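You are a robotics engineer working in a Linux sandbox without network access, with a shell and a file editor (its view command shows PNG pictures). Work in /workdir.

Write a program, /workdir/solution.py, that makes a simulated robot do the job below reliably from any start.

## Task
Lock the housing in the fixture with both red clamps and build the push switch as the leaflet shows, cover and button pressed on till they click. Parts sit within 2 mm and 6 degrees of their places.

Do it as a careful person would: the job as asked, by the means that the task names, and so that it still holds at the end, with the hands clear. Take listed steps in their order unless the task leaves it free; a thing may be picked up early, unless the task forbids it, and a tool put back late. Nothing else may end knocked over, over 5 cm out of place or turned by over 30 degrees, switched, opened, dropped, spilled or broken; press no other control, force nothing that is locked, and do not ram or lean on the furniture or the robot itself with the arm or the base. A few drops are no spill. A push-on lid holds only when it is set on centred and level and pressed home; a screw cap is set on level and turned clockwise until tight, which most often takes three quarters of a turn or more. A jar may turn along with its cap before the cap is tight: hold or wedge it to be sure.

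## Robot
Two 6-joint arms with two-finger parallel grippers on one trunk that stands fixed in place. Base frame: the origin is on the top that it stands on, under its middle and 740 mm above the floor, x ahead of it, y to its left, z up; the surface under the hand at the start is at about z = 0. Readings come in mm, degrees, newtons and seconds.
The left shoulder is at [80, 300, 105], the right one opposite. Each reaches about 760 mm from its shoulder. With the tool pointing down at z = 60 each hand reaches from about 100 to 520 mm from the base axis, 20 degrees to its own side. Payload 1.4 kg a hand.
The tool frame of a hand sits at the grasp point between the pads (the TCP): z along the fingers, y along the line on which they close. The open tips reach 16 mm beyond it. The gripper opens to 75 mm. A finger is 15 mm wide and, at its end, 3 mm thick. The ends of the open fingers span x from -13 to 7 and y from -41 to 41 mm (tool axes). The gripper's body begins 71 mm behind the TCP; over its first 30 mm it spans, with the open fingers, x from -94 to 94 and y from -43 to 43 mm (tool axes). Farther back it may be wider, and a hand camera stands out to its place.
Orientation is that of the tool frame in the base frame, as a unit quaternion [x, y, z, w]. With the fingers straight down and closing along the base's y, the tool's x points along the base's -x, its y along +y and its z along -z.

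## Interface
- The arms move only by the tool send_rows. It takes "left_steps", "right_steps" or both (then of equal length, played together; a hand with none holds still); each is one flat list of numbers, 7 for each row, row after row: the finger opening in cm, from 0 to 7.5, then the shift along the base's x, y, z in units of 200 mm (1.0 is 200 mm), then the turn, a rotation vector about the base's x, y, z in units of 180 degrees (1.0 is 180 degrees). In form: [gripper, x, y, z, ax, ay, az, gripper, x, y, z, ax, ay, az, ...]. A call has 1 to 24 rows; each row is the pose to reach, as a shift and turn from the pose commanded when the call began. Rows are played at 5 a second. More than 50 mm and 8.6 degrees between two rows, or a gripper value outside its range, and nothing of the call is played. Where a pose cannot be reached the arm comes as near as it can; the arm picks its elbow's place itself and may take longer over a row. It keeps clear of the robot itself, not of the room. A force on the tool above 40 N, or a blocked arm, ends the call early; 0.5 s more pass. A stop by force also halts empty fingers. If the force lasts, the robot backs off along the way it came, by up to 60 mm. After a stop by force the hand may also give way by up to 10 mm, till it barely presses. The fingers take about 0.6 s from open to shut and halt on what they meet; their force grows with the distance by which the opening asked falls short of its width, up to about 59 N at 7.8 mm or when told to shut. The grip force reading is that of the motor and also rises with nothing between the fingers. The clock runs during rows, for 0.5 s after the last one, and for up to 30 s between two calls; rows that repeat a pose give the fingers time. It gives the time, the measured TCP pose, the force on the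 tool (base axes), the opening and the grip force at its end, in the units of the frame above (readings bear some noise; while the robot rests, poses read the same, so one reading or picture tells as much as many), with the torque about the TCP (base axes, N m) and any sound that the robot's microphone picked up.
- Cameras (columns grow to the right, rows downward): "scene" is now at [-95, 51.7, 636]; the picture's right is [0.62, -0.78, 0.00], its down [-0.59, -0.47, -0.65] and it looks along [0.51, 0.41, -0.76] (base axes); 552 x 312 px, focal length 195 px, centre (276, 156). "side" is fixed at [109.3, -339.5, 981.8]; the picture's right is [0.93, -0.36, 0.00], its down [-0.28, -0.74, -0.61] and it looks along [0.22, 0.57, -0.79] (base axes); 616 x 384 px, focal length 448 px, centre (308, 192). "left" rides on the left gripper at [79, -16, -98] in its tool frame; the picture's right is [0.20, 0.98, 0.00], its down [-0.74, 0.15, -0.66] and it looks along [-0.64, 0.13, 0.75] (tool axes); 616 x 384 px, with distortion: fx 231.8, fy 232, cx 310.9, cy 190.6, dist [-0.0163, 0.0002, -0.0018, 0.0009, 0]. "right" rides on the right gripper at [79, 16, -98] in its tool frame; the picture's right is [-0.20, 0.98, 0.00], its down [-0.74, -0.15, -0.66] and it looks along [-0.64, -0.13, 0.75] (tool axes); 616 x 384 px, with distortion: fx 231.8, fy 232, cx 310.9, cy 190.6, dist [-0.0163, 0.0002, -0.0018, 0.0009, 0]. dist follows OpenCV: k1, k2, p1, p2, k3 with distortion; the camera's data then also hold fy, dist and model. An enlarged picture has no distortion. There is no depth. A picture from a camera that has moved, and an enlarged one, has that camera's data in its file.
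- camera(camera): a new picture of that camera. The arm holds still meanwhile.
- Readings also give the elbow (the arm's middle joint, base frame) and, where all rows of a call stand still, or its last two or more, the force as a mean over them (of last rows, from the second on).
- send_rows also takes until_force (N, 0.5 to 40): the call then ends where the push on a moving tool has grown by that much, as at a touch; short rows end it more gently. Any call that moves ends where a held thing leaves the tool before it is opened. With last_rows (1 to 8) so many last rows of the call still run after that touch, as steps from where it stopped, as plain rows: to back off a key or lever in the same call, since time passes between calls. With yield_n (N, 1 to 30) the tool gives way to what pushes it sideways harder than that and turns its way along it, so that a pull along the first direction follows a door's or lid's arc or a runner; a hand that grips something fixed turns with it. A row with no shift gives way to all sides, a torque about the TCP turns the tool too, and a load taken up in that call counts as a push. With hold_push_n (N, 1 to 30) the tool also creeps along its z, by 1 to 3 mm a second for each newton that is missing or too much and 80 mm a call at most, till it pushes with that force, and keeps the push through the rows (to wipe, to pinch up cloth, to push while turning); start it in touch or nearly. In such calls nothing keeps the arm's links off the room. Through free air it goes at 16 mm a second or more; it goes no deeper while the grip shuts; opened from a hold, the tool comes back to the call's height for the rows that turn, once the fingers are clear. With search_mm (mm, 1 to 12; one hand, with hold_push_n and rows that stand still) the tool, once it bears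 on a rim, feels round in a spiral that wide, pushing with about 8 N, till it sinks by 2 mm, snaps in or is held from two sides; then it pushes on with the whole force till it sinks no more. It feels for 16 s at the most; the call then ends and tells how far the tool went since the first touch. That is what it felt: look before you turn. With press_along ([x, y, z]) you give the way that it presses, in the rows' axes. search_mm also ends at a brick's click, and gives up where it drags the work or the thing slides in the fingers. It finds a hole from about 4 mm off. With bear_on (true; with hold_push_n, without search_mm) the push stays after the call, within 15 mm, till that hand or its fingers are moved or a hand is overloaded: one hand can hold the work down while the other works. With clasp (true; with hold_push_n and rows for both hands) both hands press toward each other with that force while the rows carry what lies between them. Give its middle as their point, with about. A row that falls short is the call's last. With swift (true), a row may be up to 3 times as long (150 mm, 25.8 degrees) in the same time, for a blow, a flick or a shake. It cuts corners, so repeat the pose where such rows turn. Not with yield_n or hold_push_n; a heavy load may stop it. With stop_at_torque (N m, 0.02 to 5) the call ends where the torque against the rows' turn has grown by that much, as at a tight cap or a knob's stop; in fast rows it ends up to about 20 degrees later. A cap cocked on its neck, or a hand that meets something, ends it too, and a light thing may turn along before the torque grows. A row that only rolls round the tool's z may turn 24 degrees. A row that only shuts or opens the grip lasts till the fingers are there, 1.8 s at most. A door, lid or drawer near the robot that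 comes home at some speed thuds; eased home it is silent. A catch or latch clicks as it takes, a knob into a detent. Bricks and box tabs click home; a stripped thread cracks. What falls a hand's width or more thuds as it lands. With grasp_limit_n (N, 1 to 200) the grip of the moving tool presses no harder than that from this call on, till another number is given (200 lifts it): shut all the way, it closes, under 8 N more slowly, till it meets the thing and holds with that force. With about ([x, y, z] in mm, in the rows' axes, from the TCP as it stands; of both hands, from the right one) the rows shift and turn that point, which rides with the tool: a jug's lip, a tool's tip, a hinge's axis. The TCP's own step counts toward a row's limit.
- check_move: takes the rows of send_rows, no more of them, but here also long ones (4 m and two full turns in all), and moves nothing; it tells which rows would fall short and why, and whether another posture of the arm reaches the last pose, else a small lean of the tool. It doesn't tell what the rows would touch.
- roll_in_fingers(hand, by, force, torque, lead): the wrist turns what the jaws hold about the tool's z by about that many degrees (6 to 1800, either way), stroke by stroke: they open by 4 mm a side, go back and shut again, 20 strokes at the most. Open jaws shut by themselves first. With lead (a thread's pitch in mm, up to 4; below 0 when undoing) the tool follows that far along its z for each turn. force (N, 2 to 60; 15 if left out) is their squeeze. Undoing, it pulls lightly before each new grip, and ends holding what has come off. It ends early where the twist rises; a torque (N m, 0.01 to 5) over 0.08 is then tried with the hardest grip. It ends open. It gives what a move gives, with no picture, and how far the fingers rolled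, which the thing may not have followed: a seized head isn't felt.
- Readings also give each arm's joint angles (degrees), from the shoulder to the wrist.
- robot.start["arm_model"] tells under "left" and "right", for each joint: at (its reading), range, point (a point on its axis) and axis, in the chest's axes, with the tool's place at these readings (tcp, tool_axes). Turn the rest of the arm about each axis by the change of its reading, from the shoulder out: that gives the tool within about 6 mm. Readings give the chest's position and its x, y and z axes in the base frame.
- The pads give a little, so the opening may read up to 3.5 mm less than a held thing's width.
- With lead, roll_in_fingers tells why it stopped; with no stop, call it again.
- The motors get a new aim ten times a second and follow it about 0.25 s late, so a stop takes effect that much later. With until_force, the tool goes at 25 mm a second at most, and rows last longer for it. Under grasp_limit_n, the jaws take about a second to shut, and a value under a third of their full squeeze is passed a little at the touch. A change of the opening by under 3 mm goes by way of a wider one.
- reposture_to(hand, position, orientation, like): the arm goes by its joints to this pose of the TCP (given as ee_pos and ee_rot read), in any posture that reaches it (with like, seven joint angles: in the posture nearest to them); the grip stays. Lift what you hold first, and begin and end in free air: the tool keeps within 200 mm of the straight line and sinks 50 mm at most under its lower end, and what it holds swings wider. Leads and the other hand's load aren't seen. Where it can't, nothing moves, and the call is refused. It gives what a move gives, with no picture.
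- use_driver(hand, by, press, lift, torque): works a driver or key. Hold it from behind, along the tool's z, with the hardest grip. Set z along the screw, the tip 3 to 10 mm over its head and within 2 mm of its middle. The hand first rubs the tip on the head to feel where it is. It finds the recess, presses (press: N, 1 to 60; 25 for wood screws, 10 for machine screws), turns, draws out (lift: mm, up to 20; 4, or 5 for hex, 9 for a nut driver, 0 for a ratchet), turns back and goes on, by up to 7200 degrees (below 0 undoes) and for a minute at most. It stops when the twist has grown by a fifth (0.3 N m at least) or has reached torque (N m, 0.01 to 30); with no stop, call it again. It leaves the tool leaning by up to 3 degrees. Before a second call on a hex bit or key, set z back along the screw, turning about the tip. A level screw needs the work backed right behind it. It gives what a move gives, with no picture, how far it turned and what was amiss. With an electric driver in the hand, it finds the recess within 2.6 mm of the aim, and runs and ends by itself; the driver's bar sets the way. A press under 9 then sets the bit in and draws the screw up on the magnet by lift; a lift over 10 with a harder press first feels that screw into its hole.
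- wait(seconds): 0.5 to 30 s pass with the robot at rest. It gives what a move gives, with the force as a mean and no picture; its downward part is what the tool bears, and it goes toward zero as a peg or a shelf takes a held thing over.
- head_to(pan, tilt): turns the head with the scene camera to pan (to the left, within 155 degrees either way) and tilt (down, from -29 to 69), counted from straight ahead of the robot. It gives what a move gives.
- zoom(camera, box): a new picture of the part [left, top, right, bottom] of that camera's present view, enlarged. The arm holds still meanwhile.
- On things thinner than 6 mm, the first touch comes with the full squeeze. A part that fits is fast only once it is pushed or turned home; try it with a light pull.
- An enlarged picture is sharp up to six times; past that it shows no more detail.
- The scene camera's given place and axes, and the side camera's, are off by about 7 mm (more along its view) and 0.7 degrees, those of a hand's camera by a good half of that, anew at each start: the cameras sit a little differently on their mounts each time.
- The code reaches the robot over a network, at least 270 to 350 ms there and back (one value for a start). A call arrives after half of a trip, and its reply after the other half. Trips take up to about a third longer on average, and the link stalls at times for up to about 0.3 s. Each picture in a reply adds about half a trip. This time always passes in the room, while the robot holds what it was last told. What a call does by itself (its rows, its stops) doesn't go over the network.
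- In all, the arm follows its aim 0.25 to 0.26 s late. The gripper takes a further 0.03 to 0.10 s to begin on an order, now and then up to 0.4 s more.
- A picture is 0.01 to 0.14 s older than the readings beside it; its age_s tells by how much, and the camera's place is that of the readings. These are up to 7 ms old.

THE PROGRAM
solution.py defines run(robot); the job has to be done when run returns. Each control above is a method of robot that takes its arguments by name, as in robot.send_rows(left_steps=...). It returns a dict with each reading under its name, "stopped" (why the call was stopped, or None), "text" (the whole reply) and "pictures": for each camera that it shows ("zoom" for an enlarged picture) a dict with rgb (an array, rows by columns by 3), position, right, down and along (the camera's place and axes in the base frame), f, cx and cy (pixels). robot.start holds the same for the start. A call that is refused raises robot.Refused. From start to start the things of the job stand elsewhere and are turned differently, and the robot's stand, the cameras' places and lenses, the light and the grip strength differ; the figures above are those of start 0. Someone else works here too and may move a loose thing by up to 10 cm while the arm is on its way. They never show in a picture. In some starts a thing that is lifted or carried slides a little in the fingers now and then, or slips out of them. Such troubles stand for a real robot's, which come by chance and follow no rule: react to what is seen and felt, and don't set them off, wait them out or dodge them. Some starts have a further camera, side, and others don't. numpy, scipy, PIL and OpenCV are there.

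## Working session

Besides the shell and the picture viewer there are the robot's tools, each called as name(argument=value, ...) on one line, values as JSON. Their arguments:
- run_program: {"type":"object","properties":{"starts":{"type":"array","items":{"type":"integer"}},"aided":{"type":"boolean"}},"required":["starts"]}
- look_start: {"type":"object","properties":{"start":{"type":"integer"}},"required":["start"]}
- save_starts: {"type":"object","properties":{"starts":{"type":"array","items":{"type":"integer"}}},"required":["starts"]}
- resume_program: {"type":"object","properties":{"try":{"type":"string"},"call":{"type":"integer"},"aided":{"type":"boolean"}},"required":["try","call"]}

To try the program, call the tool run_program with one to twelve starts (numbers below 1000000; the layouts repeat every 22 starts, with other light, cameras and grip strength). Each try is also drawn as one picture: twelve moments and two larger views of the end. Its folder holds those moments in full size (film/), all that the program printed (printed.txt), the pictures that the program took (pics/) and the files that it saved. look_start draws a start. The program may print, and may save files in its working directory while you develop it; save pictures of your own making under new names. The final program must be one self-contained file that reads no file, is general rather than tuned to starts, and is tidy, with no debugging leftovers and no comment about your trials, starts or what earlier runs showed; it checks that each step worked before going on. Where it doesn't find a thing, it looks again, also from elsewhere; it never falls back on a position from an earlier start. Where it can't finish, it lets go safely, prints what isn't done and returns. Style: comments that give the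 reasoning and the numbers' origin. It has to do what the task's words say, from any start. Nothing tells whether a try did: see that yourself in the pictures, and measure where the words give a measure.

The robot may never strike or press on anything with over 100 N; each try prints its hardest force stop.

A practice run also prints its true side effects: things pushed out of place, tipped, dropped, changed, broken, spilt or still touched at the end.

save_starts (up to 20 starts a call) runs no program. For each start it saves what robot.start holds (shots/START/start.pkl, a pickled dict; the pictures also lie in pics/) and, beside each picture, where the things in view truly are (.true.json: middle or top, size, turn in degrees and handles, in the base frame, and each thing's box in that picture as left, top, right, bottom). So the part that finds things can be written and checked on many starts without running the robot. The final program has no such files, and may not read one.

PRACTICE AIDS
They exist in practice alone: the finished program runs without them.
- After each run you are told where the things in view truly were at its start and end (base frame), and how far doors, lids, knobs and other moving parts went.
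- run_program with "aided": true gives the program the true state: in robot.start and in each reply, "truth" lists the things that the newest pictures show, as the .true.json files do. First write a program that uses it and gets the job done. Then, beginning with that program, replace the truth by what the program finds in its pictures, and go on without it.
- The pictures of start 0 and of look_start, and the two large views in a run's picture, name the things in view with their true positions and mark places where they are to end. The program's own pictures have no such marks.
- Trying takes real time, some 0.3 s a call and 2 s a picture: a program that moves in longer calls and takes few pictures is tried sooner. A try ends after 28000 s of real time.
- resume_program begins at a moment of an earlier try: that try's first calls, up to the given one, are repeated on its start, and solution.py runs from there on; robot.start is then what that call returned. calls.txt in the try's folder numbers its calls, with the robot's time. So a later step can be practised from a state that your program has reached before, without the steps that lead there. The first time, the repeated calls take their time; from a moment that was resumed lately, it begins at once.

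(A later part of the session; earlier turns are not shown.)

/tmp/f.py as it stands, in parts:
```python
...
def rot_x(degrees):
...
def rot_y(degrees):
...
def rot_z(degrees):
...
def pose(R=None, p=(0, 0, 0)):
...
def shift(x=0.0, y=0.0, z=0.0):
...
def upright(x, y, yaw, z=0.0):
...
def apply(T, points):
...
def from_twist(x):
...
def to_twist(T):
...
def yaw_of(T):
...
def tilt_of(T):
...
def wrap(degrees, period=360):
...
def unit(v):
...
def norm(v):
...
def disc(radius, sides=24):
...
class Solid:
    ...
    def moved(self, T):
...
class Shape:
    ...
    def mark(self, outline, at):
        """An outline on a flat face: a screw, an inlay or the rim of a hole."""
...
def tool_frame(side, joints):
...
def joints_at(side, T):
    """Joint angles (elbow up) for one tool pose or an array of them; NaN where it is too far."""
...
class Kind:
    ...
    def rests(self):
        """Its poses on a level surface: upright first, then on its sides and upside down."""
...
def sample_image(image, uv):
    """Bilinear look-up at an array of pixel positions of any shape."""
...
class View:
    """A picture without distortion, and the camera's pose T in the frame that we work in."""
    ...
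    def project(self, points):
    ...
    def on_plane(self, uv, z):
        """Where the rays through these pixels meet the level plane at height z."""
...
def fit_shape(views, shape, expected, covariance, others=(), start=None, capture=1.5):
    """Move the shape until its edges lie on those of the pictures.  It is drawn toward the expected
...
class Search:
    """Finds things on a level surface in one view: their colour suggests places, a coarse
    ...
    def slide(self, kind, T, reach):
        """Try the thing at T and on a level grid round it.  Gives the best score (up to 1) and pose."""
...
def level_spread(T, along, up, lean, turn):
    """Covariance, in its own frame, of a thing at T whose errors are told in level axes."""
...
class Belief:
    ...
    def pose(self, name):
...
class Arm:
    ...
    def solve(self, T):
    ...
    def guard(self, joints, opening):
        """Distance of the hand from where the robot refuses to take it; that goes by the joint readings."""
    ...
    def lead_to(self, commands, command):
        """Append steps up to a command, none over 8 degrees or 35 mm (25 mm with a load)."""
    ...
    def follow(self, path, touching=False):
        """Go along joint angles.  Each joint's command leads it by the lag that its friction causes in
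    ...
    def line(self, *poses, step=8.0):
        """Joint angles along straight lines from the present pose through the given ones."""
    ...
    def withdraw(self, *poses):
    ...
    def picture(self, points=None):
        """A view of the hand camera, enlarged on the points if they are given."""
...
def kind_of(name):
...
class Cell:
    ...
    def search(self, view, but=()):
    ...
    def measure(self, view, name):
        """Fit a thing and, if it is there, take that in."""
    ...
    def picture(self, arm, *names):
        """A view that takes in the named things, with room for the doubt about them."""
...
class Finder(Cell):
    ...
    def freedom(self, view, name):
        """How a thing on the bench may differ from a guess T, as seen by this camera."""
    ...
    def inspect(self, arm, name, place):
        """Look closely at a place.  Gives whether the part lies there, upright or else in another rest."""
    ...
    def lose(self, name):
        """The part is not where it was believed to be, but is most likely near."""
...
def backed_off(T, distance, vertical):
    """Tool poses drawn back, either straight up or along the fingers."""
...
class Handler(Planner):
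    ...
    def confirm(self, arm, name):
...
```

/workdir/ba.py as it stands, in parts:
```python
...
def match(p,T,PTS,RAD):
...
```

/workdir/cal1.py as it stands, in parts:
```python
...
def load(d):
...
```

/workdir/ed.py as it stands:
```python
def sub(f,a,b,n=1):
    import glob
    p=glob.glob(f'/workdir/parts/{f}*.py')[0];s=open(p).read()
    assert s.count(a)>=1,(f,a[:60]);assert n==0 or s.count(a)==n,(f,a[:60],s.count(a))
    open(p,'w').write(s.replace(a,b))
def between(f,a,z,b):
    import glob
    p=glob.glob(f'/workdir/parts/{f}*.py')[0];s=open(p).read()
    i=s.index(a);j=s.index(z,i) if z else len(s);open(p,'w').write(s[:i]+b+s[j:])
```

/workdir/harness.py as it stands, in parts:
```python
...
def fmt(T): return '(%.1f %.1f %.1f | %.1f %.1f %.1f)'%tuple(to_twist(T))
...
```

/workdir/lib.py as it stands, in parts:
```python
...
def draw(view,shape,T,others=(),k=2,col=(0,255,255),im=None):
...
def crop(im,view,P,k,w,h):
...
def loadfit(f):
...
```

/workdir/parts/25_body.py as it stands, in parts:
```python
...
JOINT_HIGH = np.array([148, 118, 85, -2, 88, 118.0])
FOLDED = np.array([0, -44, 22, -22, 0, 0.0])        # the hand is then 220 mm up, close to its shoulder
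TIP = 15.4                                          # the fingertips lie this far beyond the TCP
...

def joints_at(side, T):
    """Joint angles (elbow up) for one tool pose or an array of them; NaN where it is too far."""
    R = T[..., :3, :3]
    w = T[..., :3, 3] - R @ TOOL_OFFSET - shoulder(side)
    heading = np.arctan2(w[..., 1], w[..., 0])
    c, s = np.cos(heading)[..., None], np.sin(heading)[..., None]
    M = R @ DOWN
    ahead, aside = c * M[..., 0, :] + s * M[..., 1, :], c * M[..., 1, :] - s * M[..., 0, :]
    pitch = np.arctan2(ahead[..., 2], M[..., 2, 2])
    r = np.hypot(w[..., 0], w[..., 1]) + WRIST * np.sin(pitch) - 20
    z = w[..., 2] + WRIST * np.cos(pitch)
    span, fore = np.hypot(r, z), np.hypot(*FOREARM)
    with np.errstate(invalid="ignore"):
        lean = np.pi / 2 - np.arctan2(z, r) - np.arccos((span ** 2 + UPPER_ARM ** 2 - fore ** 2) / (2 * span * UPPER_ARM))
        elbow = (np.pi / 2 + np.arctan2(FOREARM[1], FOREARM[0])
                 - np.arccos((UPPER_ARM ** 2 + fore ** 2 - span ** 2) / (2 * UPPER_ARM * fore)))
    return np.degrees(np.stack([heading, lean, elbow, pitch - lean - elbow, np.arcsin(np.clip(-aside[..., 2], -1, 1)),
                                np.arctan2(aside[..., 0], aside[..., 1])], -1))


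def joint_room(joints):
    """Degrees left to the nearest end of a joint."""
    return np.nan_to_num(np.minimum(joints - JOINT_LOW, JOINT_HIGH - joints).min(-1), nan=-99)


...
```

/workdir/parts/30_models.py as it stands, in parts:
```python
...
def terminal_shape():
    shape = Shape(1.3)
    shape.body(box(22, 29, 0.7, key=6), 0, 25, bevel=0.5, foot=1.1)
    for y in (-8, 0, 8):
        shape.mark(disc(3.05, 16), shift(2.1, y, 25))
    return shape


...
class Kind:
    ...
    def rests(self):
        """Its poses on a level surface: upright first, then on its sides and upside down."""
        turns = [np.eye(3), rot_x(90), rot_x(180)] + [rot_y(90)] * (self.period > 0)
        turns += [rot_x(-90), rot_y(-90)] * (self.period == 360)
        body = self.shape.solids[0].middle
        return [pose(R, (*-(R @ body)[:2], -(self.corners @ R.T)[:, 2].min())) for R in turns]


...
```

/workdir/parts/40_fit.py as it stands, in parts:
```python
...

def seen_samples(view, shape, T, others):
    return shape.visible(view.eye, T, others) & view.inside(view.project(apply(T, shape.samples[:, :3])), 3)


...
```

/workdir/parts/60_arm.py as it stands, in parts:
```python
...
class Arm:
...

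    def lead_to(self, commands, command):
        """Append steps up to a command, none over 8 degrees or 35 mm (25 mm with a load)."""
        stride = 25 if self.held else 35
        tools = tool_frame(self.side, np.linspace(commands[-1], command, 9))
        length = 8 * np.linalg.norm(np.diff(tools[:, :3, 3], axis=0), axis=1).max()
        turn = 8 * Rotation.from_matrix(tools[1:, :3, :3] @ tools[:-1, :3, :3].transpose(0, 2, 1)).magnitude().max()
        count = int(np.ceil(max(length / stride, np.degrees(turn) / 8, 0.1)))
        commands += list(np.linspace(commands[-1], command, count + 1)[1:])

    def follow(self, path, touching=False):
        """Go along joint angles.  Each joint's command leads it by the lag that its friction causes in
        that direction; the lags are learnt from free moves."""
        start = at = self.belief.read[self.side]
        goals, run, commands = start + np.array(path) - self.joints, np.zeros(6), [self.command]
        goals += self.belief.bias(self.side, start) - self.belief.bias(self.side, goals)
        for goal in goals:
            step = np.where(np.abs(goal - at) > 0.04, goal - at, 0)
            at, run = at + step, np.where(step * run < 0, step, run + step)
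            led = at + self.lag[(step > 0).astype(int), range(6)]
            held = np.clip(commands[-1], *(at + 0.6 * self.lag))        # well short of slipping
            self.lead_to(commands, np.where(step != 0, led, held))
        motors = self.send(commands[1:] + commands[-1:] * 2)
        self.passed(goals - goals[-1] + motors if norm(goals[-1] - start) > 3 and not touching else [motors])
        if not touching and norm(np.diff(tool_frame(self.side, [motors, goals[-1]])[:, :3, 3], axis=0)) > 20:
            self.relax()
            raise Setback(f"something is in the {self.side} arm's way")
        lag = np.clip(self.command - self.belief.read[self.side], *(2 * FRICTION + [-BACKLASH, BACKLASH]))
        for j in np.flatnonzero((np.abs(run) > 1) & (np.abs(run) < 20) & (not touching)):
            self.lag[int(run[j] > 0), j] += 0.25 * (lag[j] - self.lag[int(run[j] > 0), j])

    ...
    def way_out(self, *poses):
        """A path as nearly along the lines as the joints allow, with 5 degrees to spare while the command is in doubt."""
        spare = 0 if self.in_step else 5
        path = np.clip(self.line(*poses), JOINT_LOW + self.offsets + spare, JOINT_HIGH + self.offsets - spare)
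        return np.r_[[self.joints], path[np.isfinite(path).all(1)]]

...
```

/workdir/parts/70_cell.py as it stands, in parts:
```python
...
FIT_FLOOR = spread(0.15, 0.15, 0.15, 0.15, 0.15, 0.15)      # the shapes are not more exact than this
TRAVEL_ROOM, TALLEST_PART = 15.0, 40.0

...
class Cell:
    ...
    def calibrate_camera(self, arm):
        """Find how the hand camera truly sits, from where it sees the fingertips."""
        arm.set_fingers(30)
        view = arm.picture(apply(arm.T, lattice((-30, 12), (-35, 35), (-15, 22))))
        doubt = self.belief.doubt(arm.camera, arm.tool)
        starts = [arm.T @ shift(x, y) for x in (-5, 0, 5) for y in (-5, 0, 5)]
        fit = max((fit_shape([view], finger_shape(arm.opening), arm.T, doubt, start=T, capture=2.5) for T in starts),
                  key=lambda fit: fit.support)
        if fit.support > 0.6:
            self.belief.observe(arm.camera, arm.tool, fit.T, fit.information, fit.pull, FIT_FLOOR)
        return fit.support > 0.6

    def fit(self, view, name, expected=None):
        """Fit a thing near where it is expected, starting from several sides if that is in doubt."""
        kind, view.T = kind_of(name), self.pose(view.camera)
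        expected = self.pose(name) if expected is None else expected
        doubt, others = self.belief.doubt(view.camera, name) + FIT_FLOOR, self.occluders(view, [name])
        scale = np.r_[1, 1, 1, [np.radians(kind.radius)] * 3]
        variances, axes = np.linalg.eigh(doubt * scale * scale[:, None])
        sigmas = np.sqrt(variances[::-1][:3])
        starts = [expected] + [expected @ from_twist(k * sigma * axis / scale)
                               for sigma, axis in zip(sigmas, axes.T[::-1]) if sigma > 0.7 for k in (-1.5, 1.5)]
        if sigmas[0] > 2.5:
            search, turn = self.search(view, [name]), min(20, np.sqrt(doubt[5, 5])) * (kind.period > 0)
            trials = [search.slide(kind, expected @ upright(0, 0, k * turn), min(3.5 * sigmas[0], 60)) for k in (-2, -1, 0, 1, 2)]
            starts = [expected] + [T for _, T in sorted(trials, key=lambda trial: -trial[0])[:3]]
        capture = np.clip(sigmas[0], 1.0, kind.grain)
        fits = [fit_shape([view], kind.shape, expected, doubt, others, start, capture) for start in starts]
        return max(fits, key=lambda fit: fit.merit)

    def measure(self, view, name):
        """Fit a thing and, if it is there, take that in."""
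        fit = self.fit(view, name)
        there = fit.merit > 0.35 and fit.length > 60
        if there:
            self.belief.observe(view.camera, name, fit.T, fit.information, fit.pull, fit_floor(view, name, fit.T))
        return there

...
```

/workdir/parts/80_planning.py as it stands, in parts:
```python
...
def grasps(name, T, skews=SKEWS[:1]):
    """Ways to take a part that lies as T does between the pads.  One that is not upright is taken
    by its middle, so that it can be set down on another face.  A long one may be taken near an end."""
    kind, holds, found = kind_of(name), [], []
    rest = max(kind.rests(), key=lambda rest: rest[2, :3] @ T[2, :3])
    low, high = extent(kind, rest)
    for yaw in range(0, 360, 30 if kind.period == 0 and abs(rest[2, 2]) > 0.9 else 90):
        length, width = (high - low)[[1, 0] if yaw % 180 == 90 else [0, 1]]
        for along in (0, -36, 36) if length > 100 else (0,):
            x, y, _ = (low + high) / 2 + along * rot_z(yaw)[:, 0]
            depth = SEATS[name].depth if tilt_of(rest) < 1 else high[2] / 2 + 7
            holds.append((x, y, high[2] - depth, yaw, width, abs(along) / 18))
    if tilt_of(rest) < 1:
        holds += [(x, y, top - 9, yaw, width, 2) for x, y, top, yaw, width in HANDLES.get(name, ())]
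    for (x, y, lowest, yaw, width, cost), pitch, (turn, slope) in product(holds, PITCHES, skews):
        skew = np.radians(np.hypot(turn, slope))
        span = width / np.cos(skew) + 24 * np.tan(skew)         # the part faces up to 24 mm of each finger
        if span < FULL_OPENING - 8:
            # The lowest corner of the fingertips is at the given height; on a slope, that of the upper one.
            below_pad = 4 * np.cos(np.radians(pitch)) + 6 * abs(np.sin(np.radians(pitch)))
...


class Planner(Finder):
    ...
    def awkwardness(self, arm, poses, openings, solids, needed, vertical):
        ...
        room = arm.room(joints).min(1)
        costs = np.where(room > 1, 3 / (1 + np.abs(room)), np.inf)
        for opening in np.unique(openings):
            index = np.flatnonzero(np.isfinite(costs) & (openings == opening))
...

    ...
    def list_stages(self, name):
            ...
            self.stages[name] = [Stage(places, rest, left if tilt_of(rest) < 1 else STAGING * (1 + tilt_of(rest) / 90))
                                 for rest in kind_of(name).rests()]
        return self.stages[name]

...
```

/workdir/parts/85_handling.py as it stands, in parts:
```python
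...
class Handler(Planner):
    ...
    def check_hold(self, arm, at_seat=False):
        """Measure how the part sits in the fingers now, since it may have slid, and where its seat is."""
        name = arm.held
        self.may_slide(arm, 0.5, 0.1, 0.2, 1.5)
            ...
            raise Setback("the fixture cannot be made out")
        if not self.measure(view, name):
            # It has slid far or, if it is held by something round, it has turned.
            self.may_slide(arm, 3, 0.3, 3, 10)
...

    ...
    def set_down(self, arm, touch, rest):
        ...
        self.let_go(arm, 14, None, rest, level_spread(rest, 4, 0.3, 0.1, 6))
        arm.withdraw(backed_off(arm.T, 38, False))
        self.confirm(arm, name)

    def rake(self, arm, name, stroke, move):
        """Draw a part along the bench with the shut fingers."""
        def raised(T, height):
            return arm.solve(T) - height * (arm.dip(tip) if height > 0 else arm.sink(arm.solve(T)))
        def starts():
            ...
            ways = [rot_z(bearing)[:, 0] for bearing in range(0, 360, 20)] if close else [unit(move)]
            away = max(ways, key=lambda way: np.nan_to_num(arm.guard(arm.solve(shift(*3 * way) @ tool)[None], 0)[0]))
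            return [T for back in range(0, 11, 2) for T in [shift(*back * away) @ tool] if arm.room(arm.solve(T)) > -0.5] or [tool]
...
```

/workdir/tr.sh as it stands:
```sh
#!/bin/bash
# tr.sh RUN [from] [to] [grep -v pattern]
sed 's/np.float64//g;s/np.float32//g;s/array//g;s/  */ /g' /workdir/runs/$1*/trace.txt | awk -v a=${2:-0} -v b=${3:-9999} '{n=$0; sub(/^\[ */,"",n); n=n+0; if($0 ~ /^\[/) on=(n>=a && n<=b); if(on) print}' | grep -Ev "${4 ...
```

```bash
cd /workdir && cp -r parts parts_bak_ctx9 && cat > e1.py <<'E'
from ed import *
# straight elbow: readings never give NaN
sub('25','''def joints_at(side, T):
    """Joint angles (elbow up) for one tool pose or an array of them; NaN where it is too far."""''','''def joints_at(side, T):
    """Joint angles (elbow up) for one tool pose or an array of them.  Where it is too far, the arm
    is stretched toward it, which puts the elbow beyond its range."""''')
sub('25','''    span, fore = np.hypot(r, z), np.hypot(*FOREARM)
    with np.errstate(invalid="ignore"):
        lean = np.pi / 2 - np.arctan2(z, r) - np.arccos((span ** 2 + UPPER_ARM ** 2 - fore ** 2) / (2 * span * UPPER_ARM))
        elbow = (np.pi / 2 + np.arctan2(FOREARM[1], FOREARM[0])
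                 - np.arccos((UPPER_ARM ** 2 + fore ** 2 - span ** 2) / (2 * UPPER_ARM * fore)))
''','''    fore = np.hypot(*FOREARM)
    span = np.clip(np.hypot(r, z), 20, UPPER_ARM + fore - 1e-6)
    lean = np.pi / 2 - np.arctan2(z, r) - np.arccos((span ** 2 + UPPER_ARM ** 2 - fore ** 2) / (2 * span * UPPER_ARM))
    elbow = (np.pi / 2 + np.arctan2(FOREARM[1], FOREARM[0])
             - np.arccos((UPPER_ARM ** 2 + fore ** 2 - span ** 2) / (2 * UPPER_ARM * fore)))
''')
sub('25','''    return np.nan_to_num(np.minimum(joints - JOINT_LOW, JOINT_HIGH - joints).min(-1), nan=-99)''','''    return np.minimum(joints - JOINT_LOW, JOINT_HIGH - joints).min(-1)''')
sub('25','''FOLDED = np''','''STRETCHED = -45                                     # from this elbow angle on, only 18 mm of reach are left
FOLDED = np''')
between('60','    def lead_to(','    def follow(','''    def lead_to(self, commands, command):
        """Append steps up to a command, none over 8 degrees or 35 mm (25 mm with a load).  With the
        arm nearly stretched they shrink to a third, or the hand goes on creeping for seconds after them."""
        way = np.linspace(commands[-1], np.clip(command, JOINT_LOW - 2, JOINT_HIGH + 2), 33)
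        tools = tool_frame(self.side, way)
        lengths = np.linalg.norm(np.diff(tools[:, :3, 3], axis=0), axis=1) / (25 if self.held else 35)
        turns = np.degrees(Rotation.from_matrix(tools[1:, :3, :3] @ tools[:-1, :3, :3].transpose(0, 2, 1)).magnitude()) / 8
        slowing = np.interp(way[1:, 2], (STRETCHED - 10, STRETCHED + 10), (3, 1))
        steps = np.r_[0, np.cumsum(np.max([lengths, turns, np.abs(np.diff(way[:, 2])) / 8], 0) * slowing + 1e-6)]
        shares = np.interp(np.linspace(0, steps[-1], int(np.ceil(steps[-1])) + 1), steps, np.linspace(0, 1, 33))
        commands += [way[0] + share * (way[-1] - way[0]) for share in shares[1:]]

''')
sub('60','''        path = np.clip(self.line(*poses), JOINT_LOW + self.offsets + spare, JOINT_HIGH + self.offsets - spare)
        return np.r_[[self.joints], path[np.isfinite(path).all(1)]]''','''        return np.r_[[self.joints], np.clip(self.line(*poses), JOINT_LOW + self.offsets + spare, JOINT_HIGH + self.offsets - spare)]''')
sub('85','''np.nan_to_num(arm.guard(arm.solve(shift(*3 * way) @ tool)[None], 0)[0])''','''arm.guard(arm.solve(shift(*3 * way) @ tool)[None], 0)[0]''')
sub('80','''        costs = np.where(room > 1, 3 / (1 + np.abs(room)), np.inf)
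''','''        stretch = np.maximum(STRETCHED - (joints - arm.offsets)[..., 2].min(1), 0)      # leaves no reach for corrections
        costs = np.where(room > 1, 3 / (1 + np.abs(room)) + np.square(stretch / 7), np.inf)
''')
sub('70','''        fits = [fit_shape([view], kind.shape, expected, doubt, others, start, capture) for start in starts]
        return max(fits, key=lambda fit: fit.merit)
''','''        best = max((fit_shape([view], kind.shape, expected, doubt, others, start, capture) for start in starts), key=merit_of)
        # Like edges lie side by side, and a poor fit may have caught on the wrong ones.  So it is started afresh from round about.
        for k, error in enumerate(self.random.multivariate_normal(np.zeros(6), doubt, 24, method="eigh")):
            if best.merit < 0.55 and best.length > LEAST_EDGES and sigmas[0] > 0.7:
                start = best.T @ from_twist(error) if k % 2 else expected @ from_twist(1.5 * error)
                best = max(best, fit_shape([view], kind.shape, expected, doubt, others, start, kind.grain), key=merit_of)
        return best
''')
sub('70','''there = fit.merit > 0.35 and fit.length > 60''','''there = fit.merit > (0.45 if name == "fixture" else 0.35) and fit.length > LEAST_EDGES''')
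sub('70','''TRAVEL_ROOM, TALLEST''','''LEAST_EDGES = 60                                            # pixels; a thing that shows less counts as hidden
TRAVEL_ROOM, TALLEST''')
sub('40','''def seen_samples(''','''def merit_of(fit):
    return fit.merit


def seen_samples(''')
sub('70','''for T in starts),
                  key=lambda fit: fit.support)''','''for T in starts),
                  key=merit_of)''')
sub('75','key=lambda fit: fit.merit','key=merit_of',0)
sub('85','key=lambda fit: fit.merit','key=merit_of',0)
sub('85','''        if not self.measure(view, name):
            # It has slid far''','''        if not self.measure(view, name) and not (at_seat and self.fit(view, name).length <= LEAST_EDGES):
            # It has slid far''')
sub('85','''        """Measure how the part sits in the fingers now, since it may have slid, and where its seat is."""''','''        """Measure how the part sits in the fingers now, since it may have slid, and where its seat is.
        Down in its seat its neighbours may hide it."""''')
E
python3 e1.py; grep -n "nan\|isfinite" parts/*.py | cut -c1-170
```

```text
parts/80_planning.py:112:            index = np.flatnonzero(np.isfinite(costs) & (openings == opening))
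parts/80_planning.py:132:        for k in np.flatnonzero(np.isfinite(best[0])):      # the hand camera has to see the part
parts/80_planning.py:157:        while len(spots) < 20 and np.isfinite(merit).any():
parts/80_planning.py:171:                for k in np.argsort(fitting)[:min(10, np.isfinite(fitting).sum())]:
parts/80_planning.py:208:                usable = np.argsort(picking)[:min(np.isfinite(picking).sum(), 60)]
parts/80_planning.py:217:        say("choice", name, round(best[0], 1), np.isfinite(best[0]) and (best[1].side, fmt(best[2].T), fmt(inv(best[2].T) @ best[2].approach), be
parts/85_handling.py:245:        if not np.isfinite(cost):
parts/85_handling.py:297:            for grasp, along, count in zip(options, costs, np.isfinite(costs).cumprod(1).sum(1)):
parts/90_job.py:22:        elif np.isfinite(staging):
parts/90_job.py:49:        elif np.isfinite(grasp[0]):
```

```bash
cd /workdir && W=200 ./tr.sh 045_start55 165 225 "hints| route " | head -60; python3 mont.py v/a.png 3 0.85 runs/045_start55/pics/207_zoom.png runs/045_start55/pics/209_zoom.png runs/045_start55/pics/214_zoom.png 2>&1 | tail -1; ls runs/045_start55/pics | sed -n 1,5p
```

```text
[165] fit fixture sup 0.54 mer 0.53 L3957 f617 off (-0.2 0.8 2.0 | 0.5 0.1 0.2) sig 2.1 0.5 2.8s
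[165] fit housing sup 0.57 mer 0.55 L4286 f617 off (-0.1 -0.1 -0.7 | -0.4 0.0 -0.0) sig 0.5 0.3 0.4s
[165] fit contact unit sup 0.67 mer 0.66 L849 f617 off (-0.3 -0.1 -0.9 | -0.6 -0.3 0.2) sig 2.1 1.2 0.6s
[165] seat contact unit (-0.2 0.0 -0.4 | -0.6 -0.3 0.2)
[165] ADVANCE orange terminal clock 440.1
[165] choice orange terminal 15.9 ('left', '(-7.3 -0.0 28.6 | 0.0 140.0 0.0)', '(-0.3 -3.3 0.5 | -16.8 1.3 -1.5)', (58.0))
[165] stroke orange terminal -4.801102002168715 ('left', '(672.2 545.2 37.2 | 72.1 130.8 42.3)', ([ 17., 68., -59., -48., 4., -76.]), ([-98.67, -35.91, 0. ]), ([22.21, 10.49, 25.44]))
[168] fit orange terminal sup 0.80 mer 0.79 L1412 f732 off (0.1 4.4 1.9 | 0.3 0.2 0.6) sig 4.5 1.2 1.7s
[170] fit orange terminal sup 0.80 mer 0.80 L1618 f823 off (0.1 0.9 0.3 | 0.0 0.1 0.1) sig 1.6 0.4 0.8s
[172] raked (5.0 -15.6 17.0 | 2.4 0.9 0.1) -1.7 (673.5 546.8 37.3 | 71.6 131.1 42.5) (673.5 546.8 37.3 | 71.6 131.1 42.5)
[173] ADVANCE orange terminal clock 468.0
[173] FIND orange terminal
[175] inspect orange terminal [615. 540. 12.] 1 ((0.17), (0.58), (0.0), '(623.9 538.1 0.7 | -0.1 -0.1 122.8)')
[175] inspect orange terminal [560. 512. 12.] 1 None
[175] inspect orange terminal [615. 540. 13.] 5 ((0.35), (0.65), (0.05), '(632.8 546.1 11.0 | 111.2 29.0 -110.0)')
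[175] inspect orange terminal [560. 512. 12.] 5 None
[177] inspect orange terminal [628. 541. 12.] 1 ((0.21), (0.54), (0.0), '(623.7 538.3 -2.0 | -0.1 0.2 -30.1)')
[177] inspect orange terminal [628. 541. 13.] 5 ((0.34), (0.66), (0.06), '(632.6 546.3 11.3 | 111.5 29.1 -109.6)')
[177] explore [520. 580. 0.] 0.9169235879591529
[181] inspect orange terminal [627. 542. 12.] 1 ((0.15), (0.59), (0.02), '(626.3 538.9 -3.9 | -0.5 -0.1 114.9)')
[181] inspect orange terminal [627. 542. 13.] 5 ((0.32), (0.62), (0.1), '(632.4 547.4 10.1 | 111.1 32.3 -111.5)')
[181] explore [400. 560. 0.] 0.3136989338089446
[183] explore [640. 440. 0.] 0.08315706546224196
[197] explore [480. 360. 0.] 0.05308349328097765
[199] explore [380. 700. 0.] 0.051560096874276054
[201] explore [540. 280. 0.] 0.035607672472670646
[203] explore [440. 380. 0.] 0.023999682496538957
[205] explore [180. 560. 0.] 0.02101587910887375
[207] explore [540. 280. 0.] 0.016823951371185836
[209] explore [-40. 360. 0.] 0.01649531039231409
[212] explore [ 120. -420. 0.] 0.015754421759347062
[216] explore [ 20. -440. 0.] 0.013453300562986662
[219] explore [420. 360. 0.] 0.012696039316362304
[222] explore [-100. 0. 0.] 0.010357218984400647
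[225] SETBACK the orange terminal is not to be found 
[225] ADVANCE orange terminal clock 592.6
[225] FIND orange terminal
[225] explore [ 220. -460. 0.] 0.01008378198691828
000_left.json
000_left.png
000_right.json
000_right.png
000_scene.json
```

View /workdir/v/a.png

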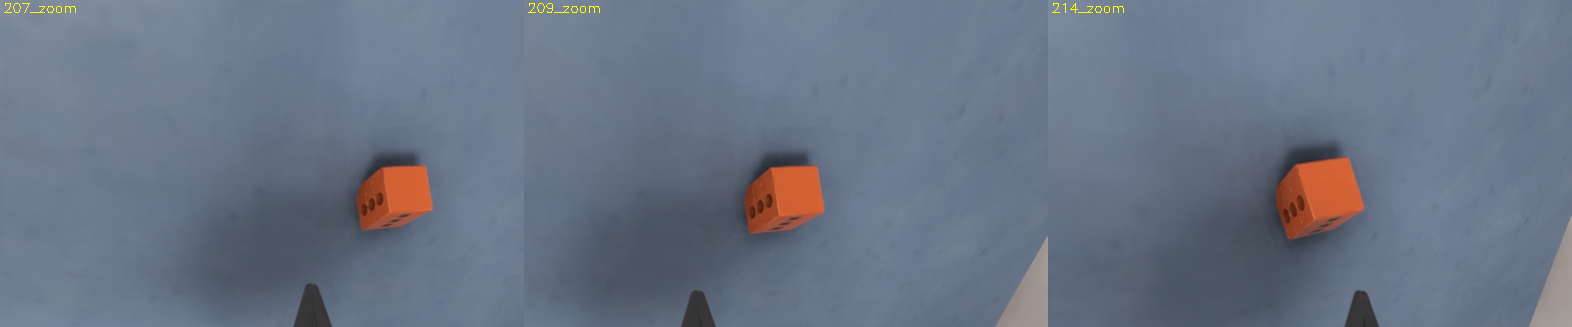

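```bash
cd /workdir && cat > h2.py <<'E'
from lib import *
import re
faces={'x-':pose(np.array([[0,0,-1],[-1,0,0],[0,1,0.]]),(-11,0,12.5)),'x+':pose(np.array([[0,0,1],[1,0,0],[0,1,0.]]),(11,0,12.5)),
 'y-':pose(np.array([[1,0,0],[0,0,-1],[0,1,0.]]),(0,-14.5,12.5)),'y+':pose(np.array([[-1,0,0],[0,0,1],[0,1,0.]]),(0,14.5,12.5))}
acc={}
for part in('orange','green'):
  for f in glob.glob(f'runs/04[15]*/fits/*_{part}.pkl')+glob.glob(f'runs/038*/fits/*_{part}.pkl'):
    v,d=loadfit(f);T=d['fit']
    if v.f<700: continue
    fit=fit_shape([v],kind_of(d['name']).shape,T,d['doubt']+FIT_FLOOR,d['others'],T,0.3)
    if fit.support<0.6: continue
    for k,F in faces.items():
        W=T@F;c=unit(v.eye-W[:3,3])@W[:3,2]
        if c>0.4:
            g=np.stack(np.broadcast_arrays(np.arange(-16,16,.1)[None],np.arange(16,-16,-.1)[:,None],0),-1)
            acc.setdefault((part,k),[]).append(sample_image(v.rgb.astype('float32'),v.project(apply(W,g))))
rows=[]
for part in('orange','green'):
    row=[]
    for k in faces:
        a=acc.get((part,k));print(part,k,a and len(a))
        im=np.median(a,0) if a else np.zeros((320,320,3));im=np.clip(im*1.6,0,255).astype('uint8')[:,:,::-1].copy()
        for t in range(10,320,50): cv2.line(im,(t,0),(t,6),(255,255,255));cv2.line(im,(0,t),(6,t),(255,255,255))
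        cv2.putText(im,k,(10,30),0,.7,(255,255,255));row.append(im)
    rows.append(np.hstack(row))
cv2.imwrite('v/a.png',np.vstack(rows))
E
python3 h2.py
```

```text
orange x- 23
orange x+ 31
orange y- 16
orange y+ 14
green x- 11
green x+ 6
green y- 26
green y+ None
```

View /workdir/v/a.png

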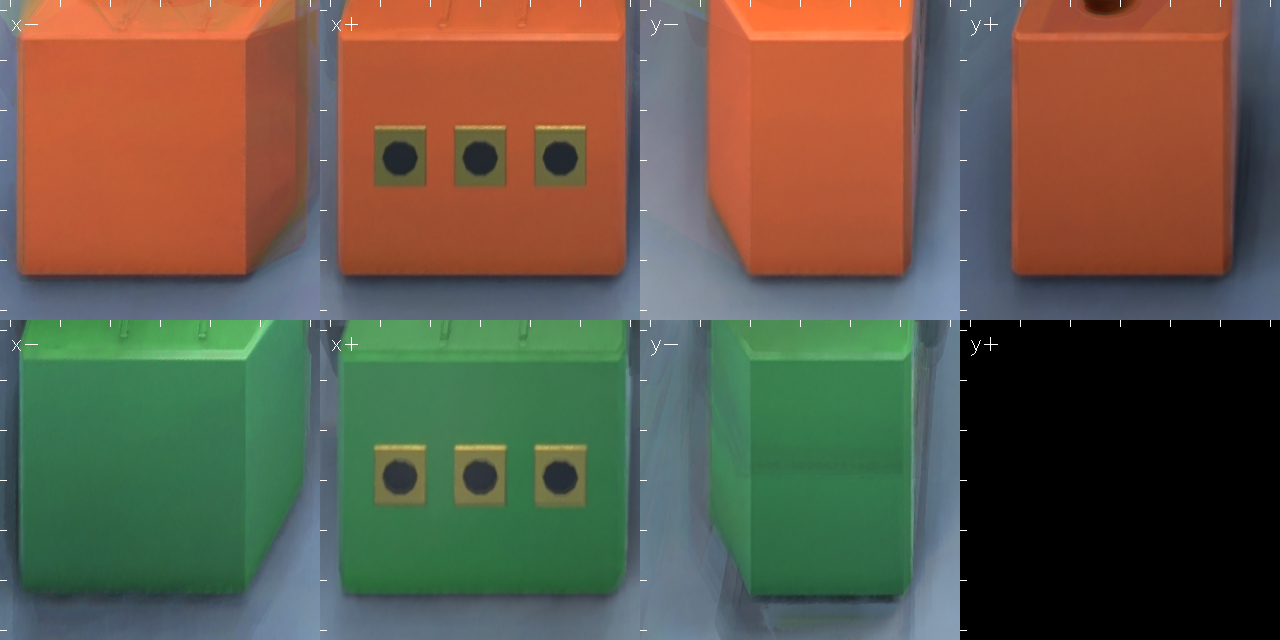

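```bash
cd /workdir && cat > e2.py <<'E'
from ed import *
sub('30','''        shape.mark(disc(3.05, 16), shift(2.1, y, 25))
''','''        shape.mark(disc(3.05, 16), shift(2.1, y, 25))
        shape.mark(disc(1.75, 10), pose(rot_y(90), (11.4, y, 13.1)))
''')
E
python3 e2.py; cat > h3.py <<'E'
from lib import *
import harness,lib
harness.TRACE.append(sys.stdout)
def loadpic(f):
    d=json.load(open(f+'.json'));d['rgb']=cv2.imread(f+'.png')[:,:,::-1];return d
class Fake:
    def __init__(s,start): s.start=start;s.n=0
    def zoom(s,**k): return {'pictures':{'zoom':s.pic}}
if __name__=='__main__':
  ims=[]
  for n in(207,209,214):
    job=pickle.load(open('runs/045_start55/cp_173.pkl','rb'));arm=job.arms['left'];F=Fake(job.robot.start);harness.W[0]=F;arm.robot=F
    F.pic=loadpic(f'runs/045_start55/pics/{n}_zoom');t=time.time()
    ok=job.inspect(arm,'orange terminal',np.array([620,540,12.]));print(n,ok,fmt(job.pose('orange terminal')),time.time()-t)
    v=View(F.pic);v.T=job.pose(arm.camera);im=draw(v,KINDS['orange terminal'].shape,job.pose('orange terminal'),k=4);ims.append(crop(im,v,job.pose('orange terminal')[:3,3],4,520,520))
  cv2.imwrite('v/a.png',np.hstack(ims))
E
python3 h3.py 2>&1 | sed 's/np.float64//g'
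```

```text
[  0] inspect orange terminal [627. 541.  12.] 1 ((0.21), (0.56), (0.05), '(625.9 538.0 -3.4 | -0.2 -0.1 -30.4)')
[  0] inspect orange terminal [627. 541.  13.] 5 ((0.35), (0.66), (0.07), '(632.6 546.6 11.1 | 111.2 29.1 -110.0)')
207 False (633.9 532.9 11.0 | -101.6 40.8 101.6) 2.357579469680786
[  0] inspect orange terminal [627. 538.  12.] 1 ((0.21), (0.54), (0.0), '(623.7 538.7 -1.9 | -0.1 0.2 -30.0)')
[  0] inspect orange terminal [627. 541.  13.] 5 ((0.34), (0.66), (0.07), '(632.3 546.7 11.5 | 111.6 29.2 -109.7)')
209 False (632.3 531.6 11.0 | -95.2 48.0 95.2) 2.7222228050231934
[  0] inspect orange terminal [624. 541.  12.] 1 ((0.19), (0.56), (0.02), '(623.1 538.7 -0.7 | 0.2 0.0 -17.1)')
[  0] inspect orange terminal [624. 538.  13.] 5 ((0.31), (0.64), (0.12), '(633.1 547.4 8.9 | 111.1 30.2 -111.5)')
214 False (610.9 534.7 11.0 | -30.5 86.2 30.5) 2.402988910675049
```

```bash
cd /workdir && cat > h4.py <<'E'
from h3 import *
job=pickle.load(open('runs/045_start55/cp_173.pkl','rb'));arm=job.arms['left'];F=Fake(job.robot.start);harness.W[0]=F;arm.robot=F
F.pic=loadpic(f'runs/045_start55/pics/209_zoom');name='orange terminal';kind=KINDS[name]
view=arm.picture(np.array([[620,540,12.],[650,560,0]]));S=job.search(view);cov=job.freedom(view,name);place=np.array([627,541,13.]);R=[]
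print(np.sqrt(np.diag(cov(upright(620,540,0)))))
for k,rest in enumerate(kind.rests()):
    for yaw in range(0,360,15):
        T=upright(0,0,yaw)@rest;T=shift(*(place-apply(T,kind.coloured).mean(0))[:2])@T;sc,T=S.slide(kind,T,9)
        f=fit_shape([view],kind.shape,T,cov(T),S.others,capture=kind.grain);f2=fit_shape([view],kind.shape,T,cov(T),S.others,f.T,capture=kind.grain)
        R.append((f2.support,f.support,sc,S.slide(kind,f2.T,0)[0],k,yaw,f2.T))
rank=sorted([r[2] for r in R],reverse=True);R.sort(key=lambda r:-r[0])
for r in R[:10]: print(np.round(r[:6],2),rank.index(r[2]),fmt(r[6]))
print(np.round(rank[:20],2))
cv2.imwrite('v/a.png',np.hstack([crop(draw(view,kind.shape,r[6],k=4),view,r[6][:3,3],4,520,520) for r in R[:3]]))
E
python3 h4.py
```

```text
[100.04 100.06   2.02   0.53   0.53  30.01]
[  0.34   0.34   0.63   0.67   3.   195.  ] 1 (632.5 546.7 11.4 | 111.5 29.2 -109.5)
[  0.34   0.35   0.66   0.67   3.   210.  ] 0 (632.5 546.7 11.4 | 111.6 29.2 -109.5)
[  0.32   0.32   0.61   0.62   3.   330.  ] 4 (609.8 546.8 13.6 | 26.5 85.7 -23.4)
[  0.32   0.28   0.62   0.62   3.   315.  ] 3 (609.8 546.8 13.6 | 26.5 85.7 -23.5)
[ 0.32  0.31  0.55  0.58  1.   45.  ] 75 (606.0 550.0 15.6 | 80.1 42.9 45.4)
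[ 0.32  0.32  0.55  0.57  1.   60.  ] 67 (606.2 550.0 15.4 | 80.8 43.3 45.9)
[  0.31   0.32   0.59   0.59   1.   225.  ] 19 (627.8 536.0 16.0 | 51.6 -94.3 -91.6)
[ 0.31  0.31  0.59  0.56  4.   45.  ] 17 (629.4 535.8 14.7 | -83.5 -45.4 44.7)
[  0.31   0.16   0.57   0.66   3.   180.  ] 45 (633.5 546.5 10.1 | 110.8 27.7 -111.9)
[ 0.31  0.31  0.56  0.56  4.   60.  ] 52 (629.3 535.9 14.8 | -83.3 -45.6 44.7)
[0.66 0.63 0.62 0.62 0.61 0.61 0.61 0.6  0.6  0.6  0.6  0.6  0.59 0.59 0.59 0.59 0.59 0.59 0.59 0.59]
```

View /workdir/v/a.png

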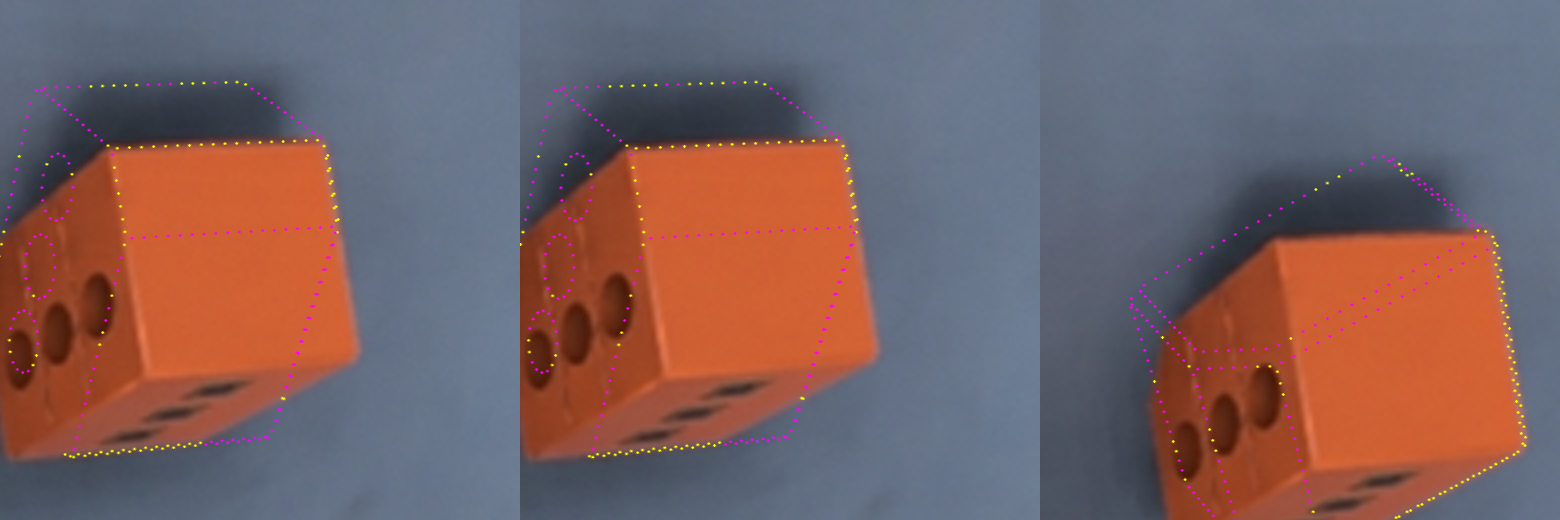

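```bash
cd /workdir && cat > e3.py <<'E'
from ed import *
sub('30','''        """Its poses on a level surface: upright first, then on its sides and upside down."""''','''        """Its poses on a level surface: upright first, then on its sides and upside down.  The small
        keyed parts can also lie on their cut corner."""''')
sub('30','''        turns += [rot_x(-90), rot_y(-90)] * (self.period == 360)
''','''        turns += [rot_x(-90), rot_y(-90), *[rot_x(90) @ rot_z(45)] * int(self.radius < 25)] * (self.period == 360)
''')
sub('80','''        length, width = (high - low)[[1, 0] if yaw % 180 == 90 else [0, 1]]
''','''        if kind.period and np.abs(rot_z(yaw)[:, 1] @ rest[:3, :3]).max() < 0.9:
            continue        # the pads would meet its corners
        length, width = (high - low)[[1, 0] if yaw % 180 == 90 else [0, 1]]
''')
sub('80','''for rest in kind_of(name).rests()]
        return self.stages''','''for rest in kind_of(name).rests()[:6]]
        return self.stages''')
sub('85','''        arm.withdraw(backed_off(arm.T, 38, False))
        self.confirm(arm, name)
''','''        arm.withdraw(backed_off(arm.T, 38, False))
        if tilt_of(rest) < 10:
            self.confirm(arm, name)
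        else:
            self.lose(name)     # its other faces look much alike, so all rests are weighed anew
''')
E
python3 e3.py; python3 h3.py 2>&1 | sed 's/np.float64//g'
cat > h5.py <<'E'
from lib import *
import re,types
lib_say=lambda *a:None
import lib;lib.say=lib_say
cases=[]
for run in sorted(glob.glob('runs/045*')):
    L=open(run+'/trace.txt').read().splitlines();seen=set()
    for i,l in enumerate(L):
        if ' choice ' in l:
            for l2 in L[i:i+5]:
                m=re.match(r'\[ *(\d+)\]\s+fit (.*) sup ([\d.]+)',l2)
                if m and m[2] not in seen and float(m[3])>.5: seen.add(m[2]);cases.append(f'{run}/fits/{int(m[1]):03d}_{m[2].split()[0]}.pkl');break
class Stub:
    def in_range(s,p): return np.ones(len(p),bool)
    def search(s,v): return Search(v,[o.moved(s.S) for o in s.others],[])
    def freedom(s,v,n): return lambda T: level_spread(T,100,3,.6,30)
    def adopt(s,v,n,f): s.got=f
    def picture(s,p): return s.v
res={};t0=time.time()
for c in cases[int(sys.argv[1])::int(sys.argv[2])]:
    v,d=loadfit(c)
    if tilt_of(d['fit'])>5: continue
    T0=v.T.copy();out=[]
    for dz in(-14,-7,0,7,14):
        s=Stub();s.S=shift(z=dz-d['fit'][2,3]);v.T=s.S@T0;s.v=v;s.others=d['others'];T=s.S@d['fit'];k=kind_of(d['name'])
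        place=v.on_plane(v.project(apply(T,k.coloured.mean(0))),k.coloured[:,2].mean())
        ok=Finder.inspect(s,s,d['name'],place)
        if not ok: r='-'
        else:
            e=to_twist(inv(T)@s.got.T);r='U' if tilt_of(s.got.T)>20 else ('Y' if k.period and abs(wrap(yaw_of(inv(T)@s.got.T),k.period))>10 else ('ok' if norm(e[:2])<6 else 'far'))
        out.append(r);res.setdefault(dz,[]).append(r)
    if set(out)!={'ok'}: print(c[9:16],d['name'],out,flush=True)
print({dz:{r:x.count(r) for r in set(x)} for dz,x in res.items()},time.time()-t0)
E
(OMP_NUM_THREADS=1 timeout 560 python3 h5.py 0 4 > o0.txt 2>&1 &  OMP_NUM_THREADS=1 timeout 560 python3 h5.py 1 4 > o1.txt 2>&1; wait); cat o0.txt o1.txt
```

```text
[  0] inspect orange terminal [627. 541.  12.] 1 ((0.21), (0.56), (0.05), '(625.9 538.0 -3.4 | -0.2 -0.1 -30.4)')
[  0] inspect orange terminal [627. 541.  13.] 6 ((0.72), (0.89), (0.57), '(634.1 544.0 13.4 | 55.9 -72.2 -12.0)')
207 True (633.6 543.9 13.8 | 55.8 -72.1 -12.0) 2.38845157623291
[  0] inspect orange terminal [627. 538.  12.] 1 ((0.21), (0.54), (0.0), '(623.7 538.7 -1.9 | -0.1 0.2 -30.0)')
[  0] inspect orange terminal [627. 541.  13.] 6 ((0.7), (0.89), (0.48), '(634.0 544.2 13.5 | 56.0 -72.1 -11.9)')
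209 True (633.6 544.1 13.8 | 55.9 -72.1 -11.8) 2.4737064838409424
[  0] inspect orange terminal [624. 541.  12.] 1 ((0.19), (0.56), (0.02), '(623.1 538.7 -0.7 | 0.2 0.0 -17.1)')
[  0] inspect orange terminal [624. 538.  13.] 6 ((0.67), (0.88), (0.41), '(632.6 544.9 13.8 | 56.2 -71.7 -11.9)')
214 True (632.4 544.7 13.8 | 56.1 -71.7 -11.8) 2.6373114585876465
start52 first cord grip ['-', '-', '-', 'ok', '-']
start55 housing ['-', 'ok', 'ok', 'ok', '-']
start57 contact unit ['ok', 'ok', 'ok', 'ok', '-']
start57 second cord grip ['-', '-', 'ok', 'ok', 'ok']
start58 housing ['ok', 'ok', 'ok', 'ok', '-']
start61 housing ['-', '-', '-', '-', '-']
start61 first cord grip ['ok', 'ok', 'ok', 'ok', 'U']
{-14: {'-': 4, 'ok': 11}, -7: {'-': 3, 'ok': 12}, 0: {'-': 2, 'ok': 13}, 7: {'-': 1, 'ok': 14}, 14: {'U': 1, '-': 5, 'ok': 9}} 397.2089924812317
start52 second cord grip ['-', 'ok', 'ok', 'ok', 'U']
start57 lamp ['-', 'ok', 'ok', 'ok', 'ok']
start58 contact unit ['-', '-', 'ok', '-', '-']
start63 housing ['-', 'ok', 'ok', 'ok', 'U']
{-14: {'ok': 11, '-': 4}, -7: {'ok': 14, '-': 1}, 0: {'ok': 15}, 7: {'ok': 14, '-': 1}, 14: {'ok': 12, 'U': 2, '-': 1}} 283.3614432811737
```

```bash
cd /workdir && python3 build.py dev 'runs/045_start55/cp_173.pkl'
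```

```text
(no output)
```

resume_program(try="045_start55", call=173)

```text
start 55: the program ran to its end; ended at 1147 s after 245 calls; force stops 0; side effects: none; picture: runs/048_start55/film.png
truly, at the start (base frame, mm): long switch housing middle [567.0, 532.0, 11.0], turned -137.0 degrees; orange mains terminal middle [670.0, 538.0, 13.0], turned -19.0 degrees; green load terminal middle [281.0, 218.0, 13.0], turned -111.0 degrees; contact unit middle [569.0, 361.0, 20.0], turned 8.0 degrees; cord grip middle [275.0, 340.0, 12.0], turned -107.0 degrees; cord grip middle [210.0, 87.0, 12.0], turned 98.0 degrees; pilot lamp middle [338.0, 385.0, 16.0], turned -138.0 degrees; switch cover middle [139.0, 25.0, 10.0], turned 88.0 degrees; button cap middle [234.0, -116.0, 8.0], turned -90.0 degrees; leaflet middle [519.0, -23.0, 133.0], turned -150.0 degrees; right swing clamp middle [324.0, 152.0, 83.0], turned to 0.0 degrees (shut 90.0, open 0.0); left swing clamp middle [442.0, 270.0, 83.0], turned to 0.0 degrees (shut 90.0, open 0.0)
truly, at the end (base frame, mm): long switch housing middle [386.0, 208.0, 73.0], turned -135.0 degrees; orange mains terminal middle [405.0, 237.0, 82.0], turned -135.0 degrees; green load terminal middle [357.0, 189.0, 82.0], turned -135.0 degrees; contact unit middle [381.0, 214.0, 89.0], turned -135.0 degrees; cord grip middle [374.0, 172.0, 81.0], turned -135.0 degrees; cord grip middle [422.0, 220.0, 81.0], turned 45.0 degrees; pilot lamp middle [398.0, 196.0, 85.0], turned 174.0 degrees; switch cover middle [386.0, 208.0, 89.0], turned -135.0 degrees; button cap middle [381.0, 214.0, 109.0], turned -37.0 degrees; left swing clamp middle [442.0, 265.0, 83.0], turned to 90.0 degrees (shut 90.0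, open 0.0); right swing clamp middle [329.0, 152.0, 83.0], turned to 90.0 degrees (shut 90.0, open 0.0); leaflet middle [517.0, -21.0, 133.0], turned -151.0 degrees
truly, parts that move: right swing clamp turns from 90 (shut) to 0 (open) degrees: 0 at the start, 0 to 90 on the way, 90 at the end; left swing clamp turns from 90 (shut) to 0 (open) degrees: 0 at the start, 0 to 90 on the way, 90 at the end
the switch is built and clamped
```

```bash
cd /workdir; W=200 ./tr.sh 048_start55 0 110 " fit | route |hints|FIND|plates" | head -70; grep -c . runs/048_start55/trace.txt; grep SETBACK runs/048_start55/trace.txt
```

```text
335
```

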